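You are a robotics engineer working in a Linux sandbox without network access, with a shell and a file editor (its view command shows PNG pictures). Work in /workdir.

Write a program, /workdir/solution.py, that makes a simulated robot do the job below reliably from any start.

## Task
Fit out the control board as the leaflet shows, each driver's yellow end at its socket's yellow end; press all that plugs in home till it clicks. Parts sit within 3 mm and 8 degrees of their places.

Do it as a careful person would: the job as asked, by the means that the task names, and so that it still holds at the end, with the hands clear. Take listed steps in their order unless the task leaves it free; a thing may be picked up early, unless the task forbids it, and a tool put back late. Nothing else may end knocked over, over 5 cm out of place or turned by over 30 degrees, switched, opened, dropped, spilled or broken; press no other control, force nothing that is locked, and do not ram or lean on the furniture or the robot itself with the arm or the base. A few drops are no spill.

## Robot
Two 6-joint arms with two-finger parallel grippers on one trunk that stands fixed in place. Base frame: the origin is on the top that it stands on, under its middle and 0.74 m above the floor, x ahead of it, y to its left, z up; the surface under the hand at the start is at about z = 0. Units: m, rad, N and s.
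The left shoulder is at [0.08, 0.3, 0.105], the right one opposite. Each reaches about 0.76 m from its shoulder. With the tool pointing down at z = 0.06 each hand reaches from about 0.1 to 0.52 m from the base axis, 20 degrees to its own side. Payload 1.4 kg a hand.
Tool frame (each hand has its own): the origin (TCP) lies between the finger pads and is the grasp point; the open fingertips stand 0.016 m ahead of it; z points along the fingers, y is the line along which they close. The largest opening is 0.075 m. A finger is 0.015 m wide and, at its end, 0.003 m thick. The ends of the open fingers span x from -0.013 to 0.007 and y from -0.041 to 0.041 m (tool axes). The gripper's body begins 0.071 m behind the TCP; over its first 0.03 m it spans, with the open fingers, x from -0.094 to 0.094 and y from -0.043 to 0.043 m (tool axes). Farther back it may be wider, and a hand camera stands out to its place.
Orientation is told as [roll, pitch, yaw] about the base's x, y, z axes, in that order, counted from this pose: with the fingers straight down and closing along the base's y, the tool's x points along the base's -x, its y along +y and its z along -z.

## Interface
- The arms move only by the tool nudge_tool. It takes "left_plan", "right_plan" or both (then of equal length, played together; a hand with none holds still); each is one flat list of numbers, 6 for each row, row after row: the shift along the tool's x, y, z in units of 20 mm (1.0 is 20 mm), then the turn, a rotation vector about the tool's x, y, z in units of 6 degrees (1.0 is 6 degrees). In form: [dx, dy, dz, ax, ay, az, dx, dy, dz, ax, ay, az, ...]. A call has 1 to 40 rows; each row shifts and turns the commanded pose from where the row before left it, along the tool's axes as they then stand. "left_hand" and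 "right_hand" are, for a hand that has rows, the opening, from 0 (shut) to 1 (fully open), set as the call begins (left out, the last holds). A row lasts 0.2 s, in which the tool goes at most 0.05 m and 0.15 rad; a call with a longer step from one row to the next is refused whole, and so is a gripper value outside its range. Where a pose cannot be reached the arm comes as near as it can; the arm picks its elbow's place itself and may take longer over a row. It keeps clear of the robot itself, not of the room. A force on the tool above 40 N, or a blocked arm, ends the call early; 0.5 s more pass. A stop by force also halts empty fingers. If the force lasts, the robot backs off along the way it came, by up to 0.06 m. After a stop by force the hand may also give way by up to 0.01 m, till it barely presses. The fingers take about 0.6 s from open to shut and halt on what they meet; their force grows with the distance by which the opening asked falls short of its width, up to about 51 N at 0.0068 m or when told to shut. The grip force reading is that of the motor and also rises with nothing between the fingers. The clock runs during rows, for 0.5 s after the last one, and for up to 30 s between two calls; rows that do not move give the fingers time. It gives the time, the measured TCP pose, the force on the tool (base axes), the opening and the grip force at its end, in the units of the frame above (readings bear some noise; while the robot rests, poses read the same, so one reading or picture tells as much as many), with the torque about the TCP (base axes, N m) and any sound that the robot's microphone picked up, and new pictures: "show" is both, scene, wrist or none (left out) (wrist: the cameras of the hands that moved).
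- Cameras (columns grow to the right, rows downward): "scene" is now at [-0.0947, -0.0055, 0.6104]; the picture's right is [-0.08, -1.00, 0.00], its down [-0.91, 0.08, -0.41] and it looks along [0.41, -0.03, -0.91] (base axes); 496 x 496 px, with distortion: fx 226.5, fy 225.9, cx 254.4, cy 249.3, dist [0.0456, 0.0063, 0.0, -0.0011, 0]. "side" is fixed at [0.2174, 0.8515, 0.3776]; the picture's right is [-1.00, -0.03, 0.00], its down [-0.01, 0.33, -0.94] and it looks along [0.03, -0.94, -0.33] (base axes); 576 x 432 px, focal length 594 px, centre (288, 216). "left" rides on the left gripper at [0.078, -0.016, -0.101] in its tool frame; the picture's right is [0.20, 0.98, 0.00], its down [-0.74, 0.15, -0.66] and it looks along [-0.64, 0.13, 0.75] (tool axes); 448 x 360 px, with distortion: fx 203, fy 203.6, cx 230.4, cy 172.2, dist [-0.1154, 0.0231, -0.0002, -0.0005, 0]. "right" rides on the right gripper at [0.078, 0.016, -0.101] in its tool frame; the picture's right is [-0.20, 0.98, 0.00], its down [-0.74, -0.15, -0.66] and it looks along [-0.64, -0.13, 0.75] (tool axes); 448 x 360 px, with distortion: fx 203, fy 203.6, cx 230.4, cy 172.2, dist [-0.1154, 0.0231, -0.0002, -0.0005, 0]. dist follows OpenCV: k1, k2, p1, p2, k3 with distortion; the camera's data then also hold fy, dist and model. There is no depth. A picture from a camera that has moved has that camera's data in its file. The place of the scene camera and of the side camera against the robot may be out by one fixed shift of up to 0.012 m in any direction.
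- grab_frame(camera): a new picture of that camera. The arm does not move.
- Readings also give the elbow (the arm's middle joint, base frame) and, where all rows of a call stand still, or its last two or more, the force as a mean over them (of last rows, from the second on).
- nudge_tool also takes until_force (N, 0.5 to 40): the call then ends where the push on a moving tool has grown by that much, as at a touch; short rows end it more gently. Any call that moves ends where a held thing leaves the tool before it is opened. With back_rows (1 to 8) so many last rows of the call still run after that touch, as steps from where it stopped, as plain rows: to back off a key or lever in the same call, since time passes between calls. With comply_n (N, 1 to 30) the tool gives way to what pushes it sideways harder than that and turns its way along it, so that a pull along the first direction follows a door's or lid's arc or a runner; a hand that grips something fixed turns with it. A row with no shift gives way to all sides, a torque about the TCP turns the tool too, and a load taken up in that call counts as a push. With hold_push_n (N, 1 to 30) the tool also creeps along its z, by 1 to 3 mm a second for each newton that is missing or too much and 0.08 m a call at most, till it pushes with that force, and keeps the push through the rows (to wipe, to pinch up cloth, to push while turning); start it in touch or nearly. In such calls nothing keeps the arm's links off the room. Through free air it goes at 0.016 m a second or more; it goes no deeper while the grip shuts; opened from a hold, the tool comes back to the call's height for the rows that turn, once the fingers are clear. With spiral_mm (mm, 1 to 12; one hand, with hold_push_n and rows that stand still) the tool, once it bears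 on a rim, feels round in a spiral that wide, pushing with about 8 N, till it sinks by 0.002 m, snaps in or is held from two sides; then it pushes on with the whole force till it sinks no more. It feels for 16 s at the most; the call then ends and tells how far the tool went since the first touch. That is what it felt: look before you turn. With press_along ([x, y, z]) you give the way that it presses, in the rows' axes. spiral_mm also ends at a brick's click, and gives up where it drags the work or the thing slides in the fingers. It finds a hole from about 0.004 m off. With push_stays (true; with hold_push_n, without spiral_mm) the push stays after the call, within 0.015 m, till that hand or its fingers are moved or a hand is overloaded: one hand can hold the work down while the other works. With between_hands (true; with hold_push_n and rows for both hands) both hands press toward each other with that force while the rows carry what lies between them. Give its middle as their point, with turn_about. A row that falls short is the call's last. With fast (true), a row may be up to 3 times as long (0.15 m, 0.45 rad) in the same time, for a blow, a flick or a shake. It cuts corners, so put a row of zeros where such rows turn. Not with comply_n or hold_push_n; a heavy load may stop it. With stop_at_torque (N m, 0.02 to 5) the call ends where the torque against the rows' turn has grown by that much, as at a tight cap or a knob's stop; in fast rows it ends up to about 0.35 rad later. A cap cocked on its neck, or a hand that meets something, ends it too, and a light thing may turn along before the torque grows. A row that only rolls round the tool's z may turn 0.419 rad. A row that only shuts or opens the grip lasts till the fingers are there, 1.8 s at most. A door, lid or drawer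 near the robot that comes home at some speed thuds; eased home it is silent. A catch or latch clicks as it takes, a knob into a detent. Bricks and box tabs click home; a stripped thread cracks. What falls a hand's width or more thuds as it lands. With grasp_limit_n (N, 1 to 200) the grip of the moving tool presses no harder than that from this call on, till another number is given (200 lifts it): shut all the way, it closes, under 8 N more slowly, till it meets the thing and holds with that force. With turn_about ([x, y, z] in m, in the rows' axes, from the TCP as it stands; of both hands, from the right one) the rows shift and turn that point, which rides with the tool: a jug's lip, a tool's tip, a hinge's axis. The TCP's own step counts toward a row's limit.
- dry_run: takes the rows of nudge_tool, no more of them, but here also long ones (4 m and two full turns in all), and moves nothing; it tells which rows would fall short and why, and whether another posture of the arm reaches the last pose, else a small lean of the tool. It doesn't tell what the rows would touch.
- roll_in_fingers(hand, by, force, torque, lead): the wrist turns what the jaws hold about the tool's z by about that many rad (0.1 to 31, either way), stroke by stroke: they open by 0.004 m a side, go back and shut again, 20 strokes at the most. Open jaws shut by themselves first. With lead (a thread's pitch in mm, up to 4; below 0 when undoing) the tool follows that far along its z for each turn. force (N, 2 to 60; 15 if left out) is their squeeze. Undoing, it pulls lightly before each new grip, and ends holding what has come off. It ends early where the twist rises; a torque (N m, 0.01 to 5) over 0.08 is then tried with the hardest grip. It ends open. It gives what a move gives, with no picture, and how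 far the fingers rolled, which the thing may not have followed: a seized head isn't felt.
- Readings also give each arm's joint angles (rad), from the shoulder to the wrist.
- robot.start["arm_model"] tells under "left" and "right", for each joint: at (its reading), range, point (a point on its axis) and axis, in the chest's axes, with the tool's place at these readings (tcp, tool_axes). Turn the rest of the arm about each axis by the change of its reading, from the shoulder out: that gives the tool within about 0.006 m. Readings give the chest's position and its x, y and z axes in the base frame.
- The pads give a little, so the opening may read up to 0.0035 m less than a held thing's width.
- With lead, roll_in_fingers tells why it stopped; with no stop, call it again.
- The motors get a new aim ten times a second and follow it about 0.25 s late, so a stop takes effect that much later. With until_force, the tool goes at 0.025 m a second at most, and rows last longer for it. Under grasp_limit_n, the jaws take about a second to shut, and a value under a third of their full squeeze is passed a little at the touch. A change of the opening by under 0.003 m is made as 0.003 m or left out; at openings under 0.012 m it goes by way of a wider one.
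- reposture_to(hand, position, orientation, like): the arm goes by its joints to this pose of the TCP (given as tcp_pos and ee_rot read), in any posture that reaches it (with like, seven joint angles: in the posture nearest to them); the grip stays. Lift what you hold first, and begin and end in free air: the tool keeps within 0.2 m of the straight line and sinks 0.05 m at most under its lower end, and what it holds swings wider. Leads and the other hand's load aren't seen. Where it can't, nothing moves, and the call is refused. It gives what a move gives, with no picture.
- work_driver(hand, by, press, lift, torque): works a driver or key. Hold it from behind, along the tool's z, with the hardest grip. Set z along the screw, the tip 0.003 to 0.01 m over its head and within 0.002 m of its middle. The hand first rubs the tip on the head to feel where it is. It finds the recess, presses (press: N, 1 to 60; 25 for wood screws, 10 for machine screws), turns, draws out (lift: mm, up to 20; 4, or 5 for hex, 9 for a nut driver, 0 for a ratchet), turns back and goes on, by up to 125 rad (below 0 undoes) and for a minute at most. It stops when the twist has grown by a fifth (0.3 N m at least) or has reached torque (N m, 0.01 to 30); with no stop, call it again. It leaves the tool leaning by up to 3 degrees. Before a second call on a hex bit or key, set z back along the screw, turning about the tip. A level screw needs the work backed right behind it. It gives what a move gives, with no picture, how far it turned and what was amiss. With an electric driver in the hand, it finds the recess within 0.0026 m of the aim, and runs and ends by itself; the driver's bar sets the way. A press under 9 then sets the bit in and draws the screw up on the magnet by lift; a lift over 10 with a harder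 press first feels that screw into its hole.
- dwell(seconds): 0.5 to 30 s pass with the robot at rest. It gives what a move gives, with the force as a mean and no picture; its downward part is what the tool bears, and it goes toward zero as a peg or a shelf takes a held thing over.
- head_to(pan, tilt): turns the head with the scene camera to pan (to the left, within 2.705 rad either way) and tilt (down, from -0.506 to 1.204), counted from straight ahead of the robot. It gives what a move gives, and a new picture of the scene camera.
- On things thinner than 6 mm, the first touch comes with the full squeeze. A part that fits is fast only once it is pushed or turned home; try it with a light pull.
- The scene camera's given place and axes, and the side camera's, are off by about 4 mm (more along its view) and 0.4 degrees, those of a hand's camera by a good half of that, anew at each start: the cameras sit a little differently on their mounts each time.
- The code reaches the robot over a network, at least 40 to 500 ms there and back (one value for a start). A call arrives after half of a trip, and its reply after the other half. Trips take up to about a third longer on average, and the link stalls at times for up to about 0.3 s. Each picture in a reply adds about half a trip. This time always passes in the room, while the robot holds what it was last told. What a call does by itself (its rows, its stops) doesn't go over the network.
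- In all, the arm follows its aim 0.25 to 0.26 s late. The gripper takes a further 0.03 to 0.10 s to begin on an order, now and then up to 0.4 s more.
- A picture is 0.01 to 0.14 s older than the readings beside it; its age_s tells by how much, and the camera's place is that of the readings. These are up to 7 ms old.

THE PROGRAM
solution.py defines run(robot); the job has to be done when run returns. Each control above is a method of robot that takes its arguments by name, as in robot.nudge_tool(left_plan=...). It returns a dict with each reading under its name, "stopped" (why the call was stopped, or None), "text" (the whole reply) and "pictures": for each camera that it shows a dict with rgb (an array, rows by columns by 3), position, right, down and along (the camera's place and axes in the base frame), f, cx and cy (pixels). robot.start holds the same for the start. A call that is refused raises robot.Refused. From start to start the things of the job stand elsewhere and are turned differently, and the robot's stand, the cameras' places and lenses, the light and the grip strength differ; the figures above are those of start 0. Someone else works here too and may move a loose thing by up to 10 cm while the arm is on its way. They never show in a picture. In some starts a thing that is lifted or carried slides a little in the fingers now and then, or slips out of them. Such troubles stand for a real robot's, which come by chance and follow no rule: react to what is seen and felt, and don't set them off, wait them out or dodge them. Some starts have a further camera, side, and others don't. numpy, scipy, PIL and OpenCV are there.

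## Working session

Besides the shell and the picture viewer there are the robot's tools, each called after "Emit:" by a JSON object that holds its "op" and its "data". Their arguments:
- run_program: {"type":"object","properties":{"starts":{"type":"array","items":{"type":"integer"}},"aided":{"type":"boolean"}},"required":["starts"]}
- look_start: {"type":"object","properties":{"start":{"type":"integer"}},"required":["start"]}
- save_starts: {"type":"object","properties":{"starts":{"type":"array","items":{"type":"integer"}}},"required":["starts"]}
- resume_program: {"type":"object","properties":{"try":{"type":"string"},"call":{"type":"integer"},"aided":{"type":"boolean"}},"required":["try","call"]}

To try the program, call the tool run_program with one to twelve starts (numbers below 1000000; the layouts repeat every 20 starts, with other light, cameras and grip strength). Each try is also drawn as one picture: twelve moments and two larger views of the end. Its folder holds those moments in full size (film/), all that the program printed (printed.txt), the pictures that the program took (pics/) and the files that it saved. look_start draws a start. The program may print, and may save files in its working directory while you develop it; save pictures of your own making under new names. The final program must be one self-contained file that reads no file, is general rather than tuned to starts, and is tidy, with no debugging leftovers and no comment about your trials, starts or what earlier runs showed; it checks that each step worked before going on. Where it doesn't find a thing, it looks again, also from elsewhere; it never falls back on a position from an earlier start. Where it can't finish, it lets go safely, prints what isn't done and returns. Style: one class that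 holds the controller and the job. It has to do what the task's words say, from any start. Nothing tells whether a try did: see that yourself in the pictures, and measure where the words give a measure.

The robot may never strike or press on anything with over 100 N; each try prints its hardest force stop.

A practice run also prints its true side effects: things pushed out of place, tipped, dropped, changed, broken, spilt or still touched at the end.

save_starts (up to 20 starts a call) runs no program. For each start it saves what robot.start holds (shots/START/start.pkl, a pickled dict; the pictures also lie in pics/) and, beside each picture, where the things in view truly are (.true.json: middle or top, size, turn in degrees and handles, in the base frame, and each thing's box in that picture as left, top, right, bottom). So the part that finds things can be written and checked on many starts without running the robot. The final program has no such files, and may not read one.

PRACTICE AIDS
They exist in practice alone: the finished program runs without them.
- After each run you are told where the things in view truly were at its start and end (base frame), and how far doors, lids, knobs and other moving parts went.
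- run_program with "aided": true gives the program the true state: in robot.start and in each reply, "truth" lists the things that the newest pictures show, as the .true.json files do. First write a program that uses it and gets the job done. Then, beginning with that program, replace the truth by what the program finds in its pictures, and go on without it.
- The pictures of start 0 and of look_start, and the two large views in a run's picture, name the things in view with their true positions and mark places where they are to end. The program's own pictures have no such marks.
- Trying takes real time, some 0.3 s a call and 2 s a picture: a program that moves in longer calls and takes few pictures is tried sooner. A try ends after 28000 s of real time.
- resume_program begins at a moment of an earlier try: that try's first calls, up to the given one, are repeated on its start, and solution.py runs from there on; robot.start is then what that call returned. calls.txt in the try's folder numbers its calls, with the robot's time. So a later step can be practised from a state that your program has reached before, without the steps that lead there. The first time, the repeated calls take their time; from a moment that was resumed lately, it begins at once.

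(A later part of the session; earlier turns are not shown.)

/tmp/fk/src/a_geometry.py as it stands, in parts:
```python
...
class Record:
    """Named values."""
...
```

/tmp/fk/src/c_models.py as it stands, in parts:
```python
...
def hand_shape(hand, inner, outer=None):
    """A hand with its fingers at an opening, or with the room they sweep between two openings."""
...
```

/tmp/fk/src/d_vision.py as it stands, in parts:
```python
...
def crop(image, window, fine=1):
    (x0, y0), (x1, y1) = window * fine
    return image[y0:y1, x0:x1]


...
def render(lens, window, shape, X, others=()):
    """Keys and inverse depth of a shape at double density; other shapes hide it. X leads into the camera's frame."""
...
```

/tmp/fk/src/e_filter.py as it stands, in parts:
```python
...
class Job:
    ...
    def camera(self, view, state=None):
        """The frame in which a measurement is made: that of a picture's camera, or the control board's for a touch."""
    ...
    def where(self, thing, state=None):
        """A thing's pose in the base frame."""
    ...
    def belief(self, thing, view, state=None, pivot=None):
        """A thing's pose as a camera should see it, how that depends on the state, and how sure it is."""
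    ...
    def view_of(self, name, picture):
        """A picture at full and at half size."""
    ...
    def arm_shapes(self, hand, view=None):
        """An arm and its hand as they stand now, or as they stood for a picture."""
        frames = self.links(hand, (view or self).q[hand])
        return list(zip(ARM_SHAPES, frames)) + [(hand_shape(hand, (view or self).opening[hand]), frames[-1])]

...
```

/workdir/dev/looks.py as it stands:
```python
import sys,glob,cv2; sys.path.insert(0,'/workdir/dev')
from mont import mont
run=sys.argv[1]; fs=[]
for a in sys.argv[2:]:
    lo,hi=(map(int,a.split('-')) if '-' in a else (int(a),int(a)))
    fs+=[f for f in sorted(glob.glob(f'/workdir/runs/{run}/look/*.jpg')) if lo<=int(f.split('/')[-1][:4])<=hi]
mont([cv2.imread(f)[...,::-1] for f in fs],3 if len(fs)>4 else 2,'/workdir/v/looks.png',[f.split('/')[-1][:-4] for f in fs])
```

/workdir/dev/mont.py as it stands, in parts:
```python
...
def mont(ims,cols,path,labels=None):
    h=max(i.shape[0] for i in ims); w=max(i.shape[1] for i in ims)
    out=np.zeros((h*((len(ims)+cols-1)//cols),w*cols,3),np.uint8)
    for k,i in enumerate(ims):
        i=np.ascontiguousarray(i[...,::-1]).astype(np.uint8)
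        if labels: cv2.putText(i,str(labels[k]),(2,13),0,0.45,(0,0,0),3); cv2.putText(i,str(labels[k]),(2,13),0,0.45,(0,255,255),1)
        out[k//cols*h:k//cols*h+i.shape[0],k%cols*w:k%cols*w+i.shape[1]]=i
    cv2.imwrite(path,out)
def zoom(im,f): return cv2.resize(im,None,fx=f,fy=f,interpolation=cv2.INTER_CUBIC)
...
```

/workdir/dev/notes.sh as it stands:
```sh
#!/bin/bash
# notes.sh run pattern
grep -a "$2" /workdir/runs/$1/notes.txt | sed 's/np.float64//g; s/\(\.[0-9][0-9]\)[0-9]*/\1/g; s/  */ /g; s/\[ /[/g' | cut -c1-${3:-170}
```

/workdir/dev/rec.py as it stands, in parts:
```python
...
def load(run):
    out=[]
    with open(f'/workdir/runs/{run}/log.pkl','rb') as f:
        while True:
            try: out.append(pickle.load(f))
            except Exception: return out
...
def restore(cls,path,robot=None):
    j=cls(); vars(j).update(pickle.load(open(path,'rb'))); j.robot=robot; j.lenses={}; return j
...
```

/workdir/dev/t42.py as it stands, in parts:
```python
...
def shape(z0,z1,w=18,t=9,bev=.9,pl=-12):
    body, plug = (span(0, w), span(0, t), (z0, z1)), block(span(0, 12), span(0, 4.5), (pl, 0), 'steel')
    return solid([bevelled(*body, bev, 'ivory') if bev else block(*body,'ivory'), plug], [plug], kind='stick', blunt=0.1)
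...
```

```bash
cd /workdir && cat > dev/t54.py <<'E'
from rec import *
from l_job import *
from mont import *
import glob
def case(name):
    j=restore(Job,f'/tmp/ho/{name}.pkl'); cam,pic=pickle.load(open(f'/tmp/ho/{name}.pic','rb')); j.log=lambda *a:None
    return j,j.view_of(cam,pic)
def fingers_of(j,view):
    h=OTHER[view.name]
    return Record(shape=hand_shape(h,j.opening[h]),X=np.eye(4),holder=h,cells=np.arange(0),name='f')
def draw(j,view,shape,X,others,f=2):
    lens=view.lens; w=np.array([(60,0),(400,240)])
    im=zoom(np.clip(crop(view.rgb,w)*1.6,0,255).astype(np.uint8),f); k,_=render(lens,w,shape,X,others); k=cv2.resize(k,im.shape[1::-1],interpolation=cv2.INTER_NEAREST)
    e=np.zeros(k.shape,bool); e[1:]|=(k[1:]!=k[:-1])&(k[1:]!=1)&(k[:-1]!=1); e[:,1:]|=(k[:,1:]!=k[:,:-1])&(k[:,1:]!=1)&(k[:,:-1]!=1)
    im[e]=im[e]*.35+np.array((0,255,255))*.65; return im
def screen(j,view):
    into=inv(j.camera(view)); return [(s,into@X) for s,X in j.arm_shapes(view.name,view)+[(t.shape,j.where(t)) for t in j.parts if t.holder in HANDS]]
if __name__=='__main__':
    ims=[]
    for n in sys.argv[1:]:
        j,view=case(n); F=fingers_of(j,view); b=j.belief(F,view)
        ims.append(draw(j,view,F.shape,b.X,screen(j,view)))
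    mont(ims,3,'/workdir/v/f.png',sys.argv[1:])
E
cd dev; ls /tmp/ho | grep pic | grep start0 | tr '\n' ' '; python3 t54.py 021_start0_{556,561,585,608,616,617,188,189,181}
```

```text
021_start0_173.pic 021_start0_178.pic 021_start0_180.pic 021_start0_188.pic 021_start0_189.pic 021_start0_245.pic 021_start0_250.pic 021_start0_255.pic 021_start0_263.pic 021_start0_264.pic 021_start0_418.pic 021_start0_423.pic 021_start0_428.pic 021_start0_436.pic 021_start0_437.pic 021_start0_486.pic 021_start0_491.pic 021_start0_496.pic 021_start0_504.pic 021_start0_505.pic 021_start0_551.pic 021_start0_556.pic 021_start0_561.pic 021_start0_575.pic 021_start0_580.pic 021_start0_585.pic 021_start0_598.pic 021_start0_603.pic 021_start0_608.pic 021_start0_616.pic 021_start0_617.pic 021_start0_663.pic 021_start0_668.pic 021_start0_673.pic 021_start0_681.pic 021_start0_682.pic 021_start0_734.pic 021_start0_739.pic 021_start0_744.pic 021_start0_751.pic 021_start0_752.pic 021_start0_868.pic 021_start0_873.pic 021_start0_878.pic 021_start0_886.pic 021_start0_887.pic Traceback (most recent call last):
  File "/workdir/dev/t54.py", line 21, in <module>
    j,view=case(n); F=fingers_of(j,view); b=j.belief(F,view)
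           ~~~~^^^
  File "/workdir/dev/t54.py", line 6, in case
    j=restore(Job,f'/tmp/ho/{name}.pkl'); cam,pic=pickle.load(open(f'/tmp/ho/{name}.pic','rb')); j.log=lambda *a:None
  File "/workdir/dev/rec.py", line 30, in restore
    j=cls(); vars(j).update(pickle.load(open(path,'rb'))); j.robot=robot; j.lenses={}; return j
                                        ~~~~^^^^^^^^^^^
FileNotFoundError: [Errno 2] No such file or directory: '/tmp/ho/021_start0_181.pkl'
```

```bash
cd /workdir/dev; python3 t54.py 021_start0_{556,561,585,608,616,617,188,189,180}
```

```text
(no output)
```

View /workdir/v/f.png

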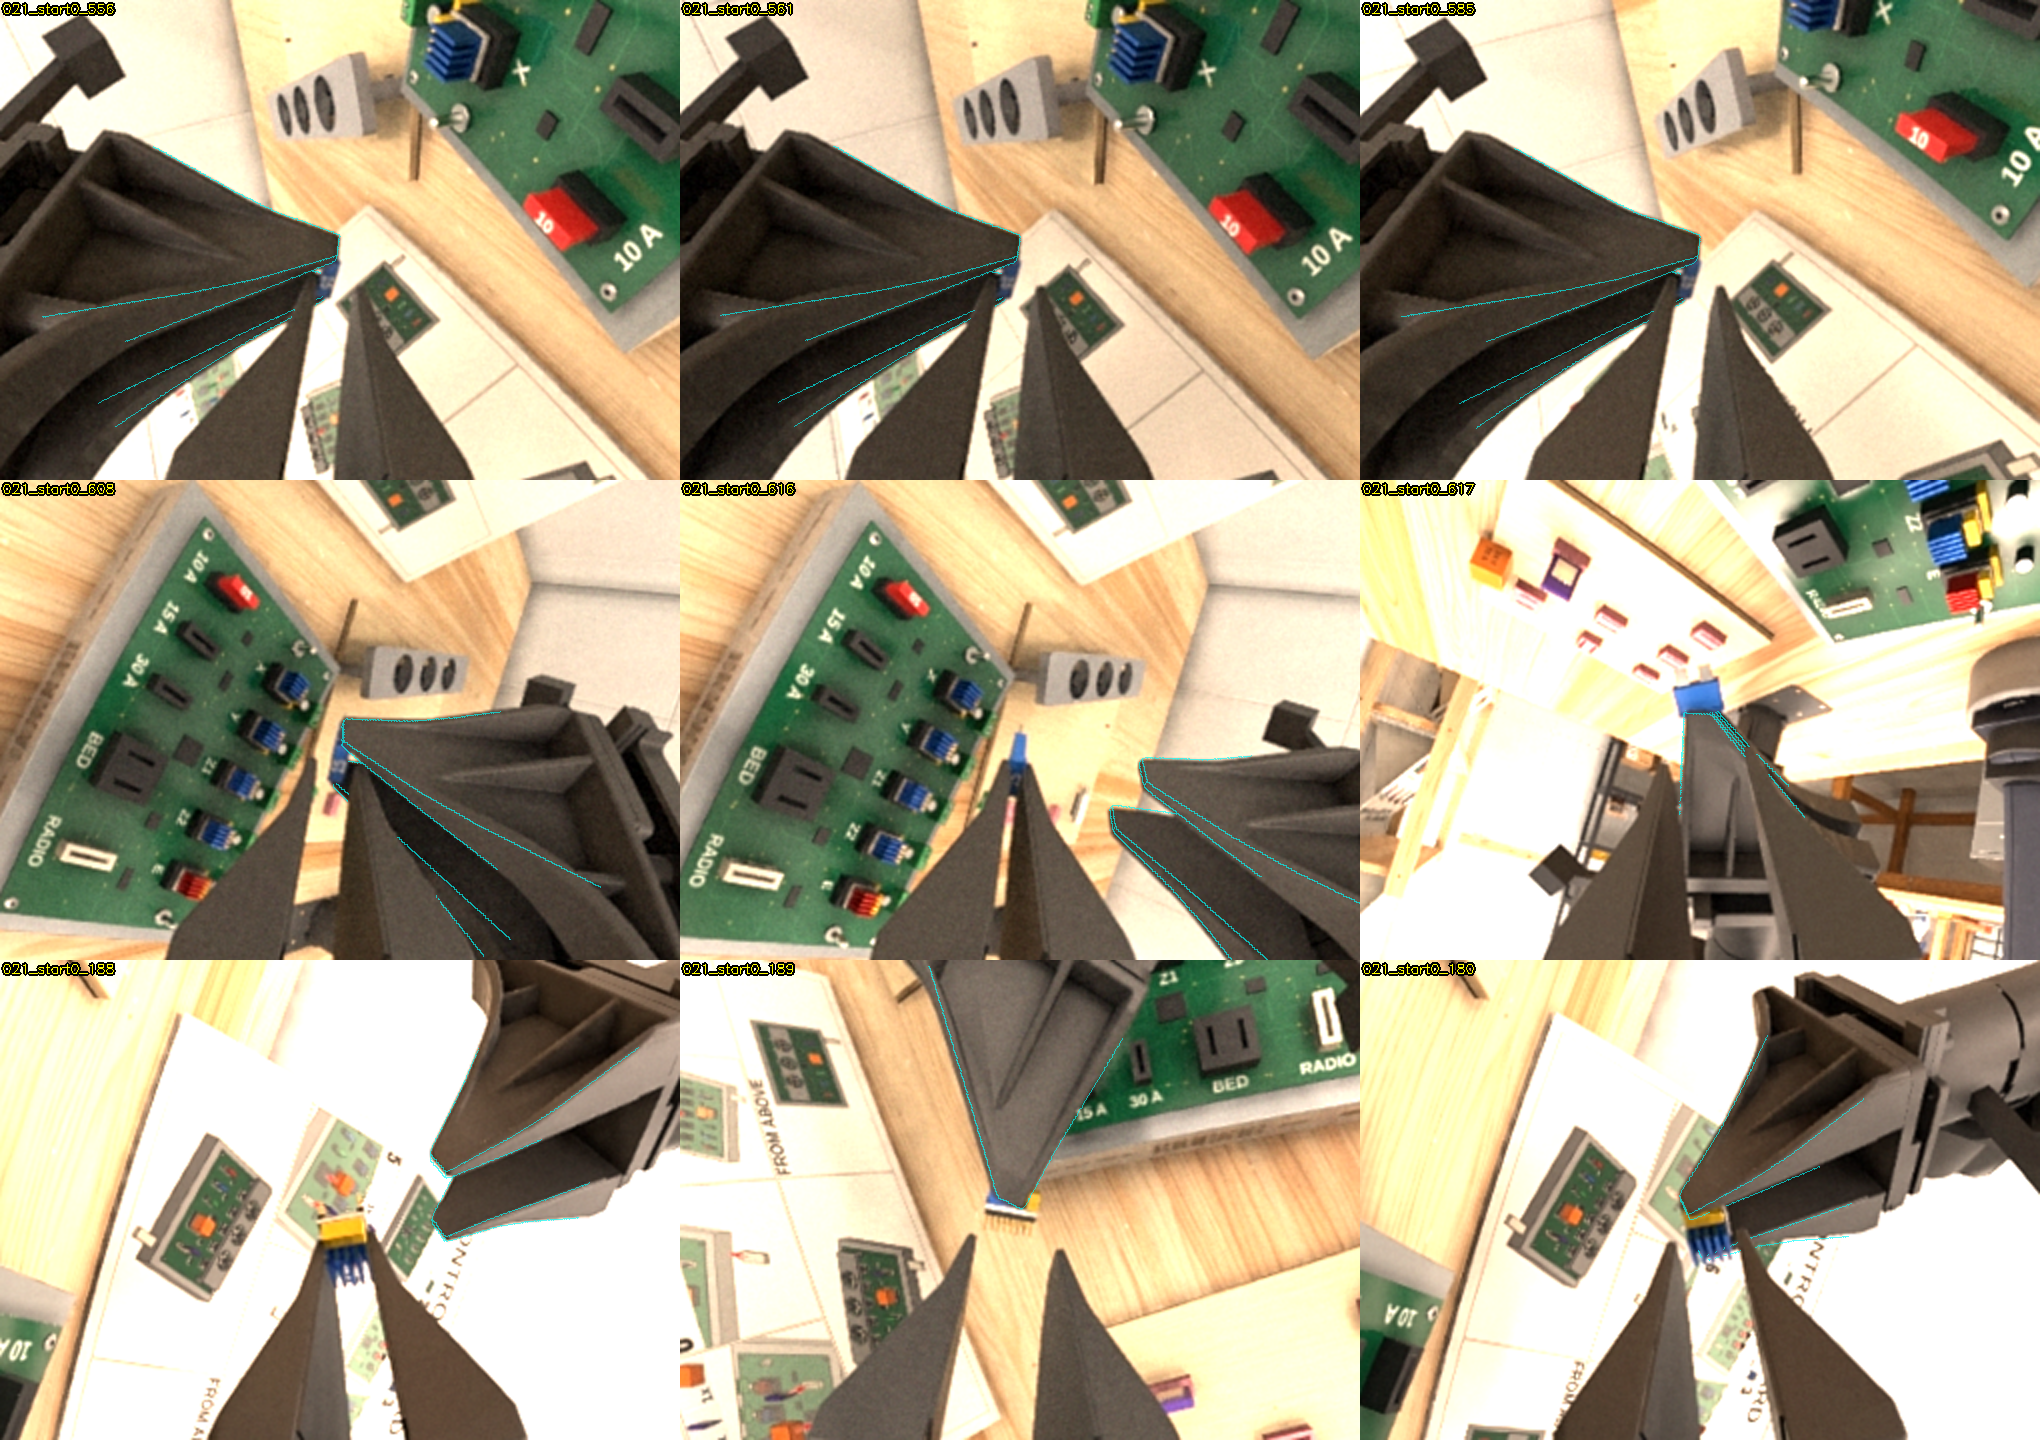

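```bash
cd /workdir && dev/notes.sh 021_start3 . 190 | awk '($2>=205 && $2<=222) || ($2>=385 && $2<=446) || ($2>=462 && $2<=482)|| $2>=612' | grep -v 'large' ; python3 dev/looks.py 021_start3 208-221 386-443 468-481 620-643
```

```text
428 205 part driver left left near True area 1097 colour 0.45 values [1.61] miss [-0.01 0.03 -0.24 -0.23 0.65 1.66] odds -5.29
436 208 part driver left right near True area 465 colour -0.56 values [0.3] miss [0.3 0.02 0.06 -2.54 -17.34 -15.92] odds -2.93
440 212 settle right 3 [0.41 -0.35 -0.24 -4.59 2.46 -4.34]
440 213 part driver left right near True area 593 colour -0.48 values [0.32] miss [-0.01 0.16 -0.11 -3.76 -11.02 -4.36] odds -5.05
444 217 settle right 3 [-0.73 0.91 0.47 0.3 -1.84 2.52]
445 218 part driver left right near True area 589 colour -0.47 values [0.45] miss [-0.01 0.1 -0.11 -3.78 -5.26 1.48] odds -5.59
448 221 settle right 2 [-2.22 3.24 2.95 4.73 -6.27 18.94]
448 221 SETBACK the right hand is held off the driver
450 222 PLAN Y driver 5.35 ['left', 'right', 'left'] [0.45 0.17 0.75]
677 388 settle left 5 [-0.31 -0.67 -2.59 0.33 3.62 6.45]
678 389 part driver left left wide True area 882 colour 0.93 values [1.7 1.96] miss [0.36 0.65 -5.62 -37.34 12.45 -0.52] odds -3.92
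684 395 settle left 5 [-1.31 -1.53 -0.45 -1.55 3.78 -3.52]
686 396 press left 5 [0.67 -0.72 4.29] [-1.16 -0.03 -1.55 3.18 3.75 -0.3 ] 
687 397 PECK [0. 0.] [0.57 0.35 4.42 1.89 -4.35 1.48]
689 398 press left 10 [-0.28 -0.74 8.31] [-1.26 2.59 -4.24 11.44 10.26 5.22] 
691 399 press left 14 [1.57 -1.11 13.08] [-2.06 3.3 -6.92 13.19 15.06 1.75] 
692 400 press left 18 [1.81 -1.82 13.09] [-2.8 3.26 -10.99 15.4 17.89 2.81] snap
694 401 SEAT 0 True [-0.93 -0.38 -2.62 -2.53 -0.13 5.92] -2.59
696 403 SETBACK the left hand was stopped: stopped in row 3 (left hand): the held thing left the tool; the commanded pose is now the measured one
705 408 part driver board left wide True area 630 colour 0.98 values [2.06 2.16] miss [-0.88 2.56 -3.99 -35.63 26.4 1.43] odds -2.41
708 410 settle left 2 [-0.39 0.17 -0.18 -0.71 -1.5 1.5 ]
709 411 part driver board left wide True area 673 colour 0.94 values [1.75 1.82 1.83] miss [-0.16 1.14 -3.94 -23.86 -7.55 -14.1 ] odds -4.79
712 414 settle left 3 [0.72 -0.28 -0.05 0.21 0.15 0.19]
714 415 press left 12 [-1.07 1. 12.18] [-0.92 0.48 -0.17 -0.29 1.99 0.08] 
716 416 press left 18 [-0.39 0.83 17.3 ] [-0.76 -0.48 -1.65 1.05 7.17 -1.39] 
717 417 press left 22 [-0.28 1. 19.54] [-0.95 -0.57 -3.15 0.95 7.22 -3.39] 
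719 418 press left 26 [0.98 -0.38 23.66] [-2.67 0.03 -6.24 2.64 17.46 -2.53] 
720 419 press left 30 [1.44 0.09 26.82] [-2.75 0.15 -9.37 5.71 24.84 -1.64] 
721 420 press left 34 [3.24 -0.43 31.88] [-2.9 0.13 -11.49 5.19 28.82 -1.5 ] 
724 422 settle left 0 [0.64 0.99 13.17 -7.08 -20.12 3.89]
725 423 part driver board left wide True area 659 colour 0.88 values [1.36 1.72 1.74] miss [-0.19 -0.24 -2.3 -15.88 6.38 9.71] odds -3.81
725 423 END Z1 driver False True [-0.45 0.53 -1.96 3.1 15.52 18.3 ]
733 427 part driver board left wide True area 629 colour 1.08 values [2.22 2.35] miss [-0.26 -0.01 -1.6 -23.31 -34.37 1.46] odds -3.93
738 431 settle left 3 [-0.23 1.44 1.01 1.54 2.09 0.58]
739 432 part driver board left wide True area 743 colour 1.0 values [1.95 2.12] miss [-0.19 0.03 -1.92 -19.25 -31.22 9.8 ] odds -5.06
741 434 settle left 2 [0.58 0.34 -0.57 2.67 -3.08 0.79]
744 435 press left 12 [2.15 -0.71 10.87] [0.14 -0.59 -2.62 -0.56 -0.83 -1.99] 
745 436 press left 18 [1.93 -0.01 15.96] [-0.23 -0.97 -4.08 -0.2 5.88 -4.48] 
746 437 press left 22 [1.14 -0.53 19.14] [-0.02 -0.61 -4.63 -1.16 4.13 -2.47] 
748 438 press left 26 [1.34 -0.15 22.71] [-1.19 -0.5 -6.89 0.18 10.27 -2.81] 
749 439 press left 30 [0.02 0.18 24.97] [-1.58 -0.57 -8.02 2.62 18.09 -1.15] 
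751 440 press left 34 [0.62 0.17 27.8 ] [-2.1 -0.79 -12.49 3.33 29.21 -1.89] 
753 442 settle left 0 [0.33 -1.33 9.68 -4.78 -13.23 -1.53]
754 443 part driver board left wide True area 690 colour 1.06 values [2.2 2.4 2.41] miss [-0.11 0.14 -1.63 -5.23 -33.05 -7.93] odds -6.04
754 443 END Z1 driver False True [-0.27 0.03 -1.77 8.03 4.36 4.36]
754 443 STEP Z2 driver
754 443 PLAN Z2 driver 4.94 ['left', 'right', 'left'] [0.82 0.23 0.93]
763 446 part driver None left near True area 641 colour 1.04 values [1.87] miss [-0.65 0.88 2.07 -20.16 -28.39 3.5 ] odds -1.8
778 462 settle left 0 [0.37 -0.14 5.32 5.9 -10.19 -1.3 ]
779 463 part driver left left wide True area 878 colour 0.67 values [1.11 1.06 1.26] miss [0.11 0.44 -0.66 46.32 2.97 14.4 ] odds -2.19
779 463 PLAN Z2 driver 5.34 ['left', 'right', 'left'] [0.48 0.23 0.76]
787 465 part driver left left near True area 863 colour 0.82 values [1.43] miss [0.02 -0.06 0.44 5.97 -3.64 -1.8 ] odds -4.53
794 468 part driver left right near True area 411 colour 0.32 values [1.34] miss [-0.16 0.22 -0.01 1.58 -3.35 -1.02] odds -3.9
798 472 settle right 3 [-1.01 -0.83 -0.14 1.57 -3.91 5.92]
799 473 part driver left right near True area 529 colour -0.13 values [0.63] miss [0.04 0.3 -0.23 -4.52 -0.71 -1.66] odds -5.06
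802 476 settle right 3 [0.05 0.2 -0.29 -3.88 -2.14 -1.08]
803 477 part driver left right near True area 543 colour -0.09 values [0.51] miss [-0.02 -0.01 -0.05 -4.8 1.38 -0.84] odds -5.92
807 481 settle right 3 [-1.45 2.22 4.66 15.27 -13.98 12.35]
807 481 SETBACK the right hand is held off the driver
808 482 PLAN Z2 driver 4.66 ['left', 'right', 'left'] [0.48 0.27 0.76]
981 613 settle right 3 [-0.34 -0.08 0.5 4.49 0.95 -0.68]
982 614 shut right 12.9 14.0 50.9
984 616 settle left 0 [-1.31 1.45 -0.84 4.59 -9.17 6.35]
985 617 part driver right right wide True area 657 colour 0.92 values [2.79 2.8 2.87] miss [-0.41 -0.82 -3.95 0.83 -13.85 -4.39] odds -1.9
986 618 part driver right left near True area 581 colour -0.05 values [1.36] miss [-0.43 -0.37 0.13 -10.93 7.25 3.29] odds -3.35
990 619 PLAN extruder driver 1.7 ['right'] [1.7]
990 619 SETBACK the right hand cannot reach there
990 619 PLAN extruder driver 1.7 ['right'] [1.7]
990 619 SETBACK the right hand cannot reach there
990 619 PLAN extruder driver 1.7 ['right'] [1.7]
990 619 SETBACK the right hand cannot reach there
990 619 PLAN extruder driver 1.7 ['right'] [1.7]
990 619 SETBACK the right hand cannot reach there
990 619 PLAN extruder driver 1.7 ['right'] [1.7]
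990 619 SETBACK the right hand cannot reach there
990 619 PLAN extruder driver 1.7 ['right'] [1.7]
990 619 SETBACK the right hand cannot reach there
990 619 PLAN extruder driver 1.7 ['right'] [1.7]
990 619 SETBACK the right hand cannot reach there
990 619 PLAN extruder driver 1.7 ['right'] [1.7]
990 619 SETBACK the right hand cannot reach there
990 619 STEP 10 A fuse
998 624 settle right 3 [-0.62 0.87 0.48 1.19 1.81 -4.36]
1001 626 settle right 0 [-1.18 0.32 2.27 -1.42 4.36 2.22]
1001 626 PLAN 10 A fuse 6.54 ['left', 'right', 'left'] [1.3 0.18 1.36]
1013 630 part fuse None left near True area 379 colour 1.65 values [1.97] miss [-0.86 0.15 -0.06 4.41 10.68 -11.84] odds -1.99
1017 634 settle left 3 [0.15 0.58 0.2 -1.15 -1.44 -3.85]
1018 635 part fuse None left near True area 341 colour 1.47 values [1.71] miss [0.14 -0.1 0.13 6.03 4.39 0.19] odds -5.26
1022 639 settle left 3 [-0.23 0.43 -0.32 1.99 -0.31 -2.5 ]
1022 640 part fuse None left near True area 334 colour 1.5 values [1.79] miss [0.13 0.03 -0.03 0.02 4.72 0.62] odds -5.66
1026 643 settle left 2 [0.64 0.11 -5.41 -2.53 2.18 0.43]
1026 643 SETBACK the left hand is held off the fuse
```

View /workdir/v/looks.png

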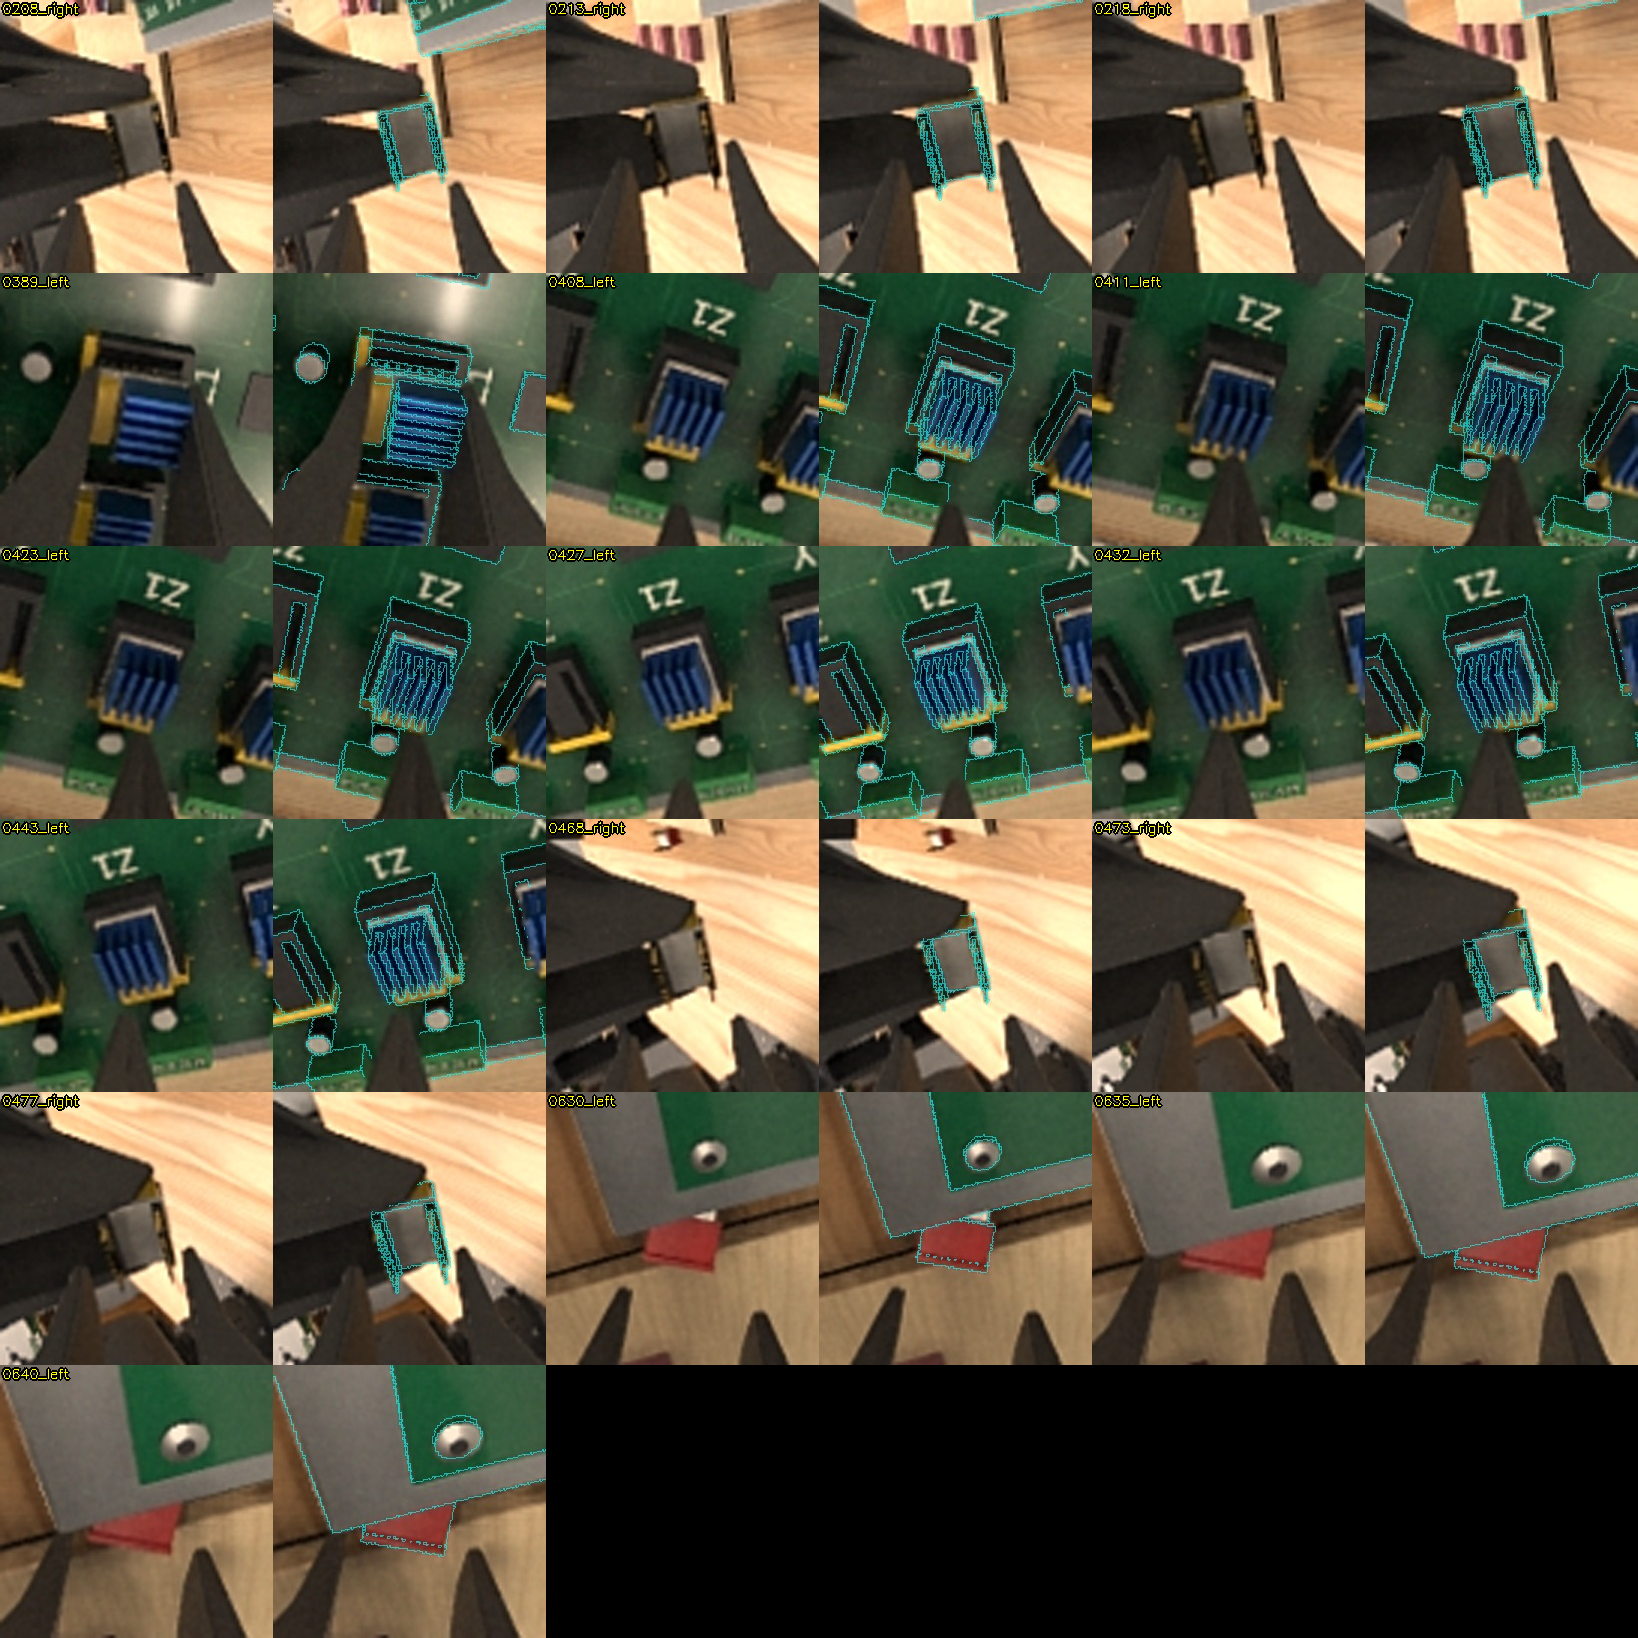

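```bash
cd /workdir && dev/notes.sh 021_start11 . 190 | awk '($2>=176 && $2<=196) || ($2>=260 && $2<=280) || ($2>=338 && $2<=378)' | grep -v 'large' ; python3 dev/looks.py 021_start11 176-193 260-268 339-378; dev/notes.sh 021_start11 idea | head -30
```

```text
406 179 part driver None left near True area 338 colour 0.83 values [1.01] miss [0.75 0.67 0.68 2.45 -13.66 15.43] odds -2.04
410 183 settle left 3 [-0.13 -0.62 2.33 1.04 -3.72 -1.3 ]
411 184 part driver None left near True area 467 colour 0.95 values [1.15] miss [0.49 0.04 -0.37 -0.39 -3.63 0.75] odds -4.21
415 188 settle left 3 [0.55 0.08 0.95 -0.93 -2.94 -1.93]
416 189 part driver None left near True area 467 colour 0.97 values [1.21] miss [0.05 -0.1 -0.3 0.21 5.91 -0.19] odds -4.99
420 193 settle left 3 [-0.36 -0.43 10.11 -3.26 -12.84 0.35]
420 193 SETBACK the left hand is held off the driver
421 194 PLAN Y driver 2.52 ['left', 'right'] [0.66 0.84]
520 263 part driver None left wide True area 601 colour 0.59 values [0.15 0.45 0.68] miss [0.37 1.56 3.29 3.34 -14.33 -4.48] odds -1.63
524 267 settle left 3 [0.32 0.11 -0.7 -4.04 7.31 5.14]
525 268 part driver None left near False area 731 colour 0.01 values [0.08] miss [0.1 -0.26 -0.42 -15.66 -3.59 -0.08] odds -4.85
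525 268 SETBACK the driver is not where it was
527 269 PLAN Z1 driver 2.72 ['left', 'right'] [0.59 0.82]
532 272 part driver None left near True area 569 colour 0.44 values [0.92] miss [0.31 -0.31 0.22 12.34 -10.64 -3.37] odds -2.34
537 276 settle left 3 [-0.41 0.72 0.83 0.9 -0.32 -1.35]
538 277 part driver None left near True area 743 colour 0.13 values [0.57] miss [-0.2 -0.23 -0.02 4.22 -5.1 -2.14] odds -4.01
621 338 part driver board right near True area 535 colour 1.18 values [1.7] miss [-0.97 -0.52 -0.01 11.71 -27.88 -24.74] odds -2.45
621 338 END Z1 driver True True [-0.13 -0.92 -2.23 15.55 32.35 9.81]
621 338 STEP Z2 driver
634 343 idea [282.61 355.22 8.03] 2 driver blue 1248 456 [1. -0.01 -0.05]
634 343 PLAN Z2 driver 2.72 ['left', 'right'] [0.6 0.82]
644 346 part driver None left wide True area 602 colour 0.58 values [0.41 0.5 0.7 ] miss [-1.19 0.89 2.22 10.81 -14.37 -1.27] odds -1.86
649 350 settle left 3 [-0.2 0.04 -0.45 -2.4 4.22 -3.49]
650 351 part driver None left near False area 736 colour 0.14 values [0.23] miss [-0.08 -0.55 -0.05 -0.51 -1.51 -0.55] odds -4.68
650 351 SETBACK the driver is not where it was
659 356 idea [282.6 355.53 8. ] 2 driver blue 1229 541 [1. -0.02 -0.05]
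659 356 PLAN Z2 driver 2.71 ['left', 'right'] [0.59 0.82]
670 359 part driver None left wide True area 598 colour 0.6 values [0.52 0.54 0.71] miss [-0.17 1.02 3.05 8.99 -0.5 -15.82] odds -1.88
674 363 settle left 3 [-0.26 1.35 0.11 -4.1 -2.07 4.39]
675 364 part driver None left near False area 742 colour 0.13 values [0.22] miss [-0.08 -0.35 -0.28 -14.55 -9.34 -0.94] odds -4.93
675 364 SETBACK the driver is not where it was
685 369 idea [281.92 355.52 8.03] 2 driver blue 1232 518 [1. 0.01 -0.05]
685 369 PLAN Z2 driver 2.72 ['left', 'right'] [0.59 0.82]
695 372 part driver None left wide True area 579 colour 0.54 values [0.57 0.46 0.84] miss [0.24 1.34 2.79 11.39 11.07 3.39] odds -1.81
699 376 settle left 3 [0.31 -0.45 0.72 -2.4 -4.26 1.72]
700 377 part driver None left near False area 729 colour 0.12 values [0.29] miss [-0.01 -0.41 0.05 -4.87 0.94 1.18] odds -4.95
700 377 SETBACK the driver is not where it was
67 29 idea [429. 302. 25.] 2 relay orange 4838 272 [-1. -0. -0.]
85 34 idea [285. -268. 5.] 2 fuse scarlet 875 154 [0.75 0.37 -0.55]
98 38 idea [471. -280. 5.] 2 fuse blue 1276 375 [-1. 0.01 0.05]
110 42 idea [270. -214. 5.] 2 fuse green 1195 581 [1. 0.01 0.06]
126 47 idea [324. 173. 25.] 2 driver red 1434 493 [1. -0. -0.06]
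140 51 idea [534. 152. 5.] 2 driver blue 724 369 [-0.02 -0.66 -0.75]
155 55 idea [456. 149. 40.] 2 radio purple 36 36 [0.14 0.43 0.89]
168 59 idea [474. 83. 15.] 2 driver blue 1157 552 [0.01 1. -0.07]
183 63 idea [288. 356. 5.] 2 driver blue 1258 522 [1. -0.01 -0.05]
195 67 idea [501. 182. 15.] 2 driver blue 1370 570 [1. 0. -0.05]
214 74 idea [324. -469. 15.] 2 stick ivory 2588 747 [0.02 1. 0.01]
265 96 idea [480. -358. 5.] 2 radio purple 3 2 [0.88 0.12 -0.45]
277 100 idea [480. -445. 5.] 2 radio purple 21 1 [0.91 0.29 0.3 ]
288 104 idea [480. -427. 5.] 2 radio purple 74 53 [1. -0. -0.01]
634 343 idea [282.61 355.22 8.03] 2 driver blue 1248 456 [1. -0.01 -0.05]
659 356 idea [282.6 355.53 8. ] 2 driver blue 1229 541 [1. -0.02 -0.05]
685 369 idea [281.92 355.52 8.03] 2 driver blue 1232 518 [1. 0.01 -0.05]
710 382 idea [281.23 355.21 8.1 ] 2 driver blue 1360 714 [1. -0.01 -0.08]
743 400 idea [280.79 355.24 7.84] 2 driver blue 1370 779 [1. 0.01 -0.05]
766 413 idea [280.46 355.47 7.96] 2 driver blue 1157 527 [1. -0.02 -0.06]
792 426 idea [279.95 355.27 7.93] 2 driver blue 1287 449 [1. -0.01 -0.04]
818 439 idea [280.18 354.99 7.92] 2 driver blue 1460 621 [1. -0.01 -0.06]
1345 807 idea [279.7 355.3 7.92] 2 driver blue 1289 377 [1. -0. -0.04]
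1405 835 idea [447. 149. 40.] 2 radio purple 684 526 [-0. -0. 1.]
```

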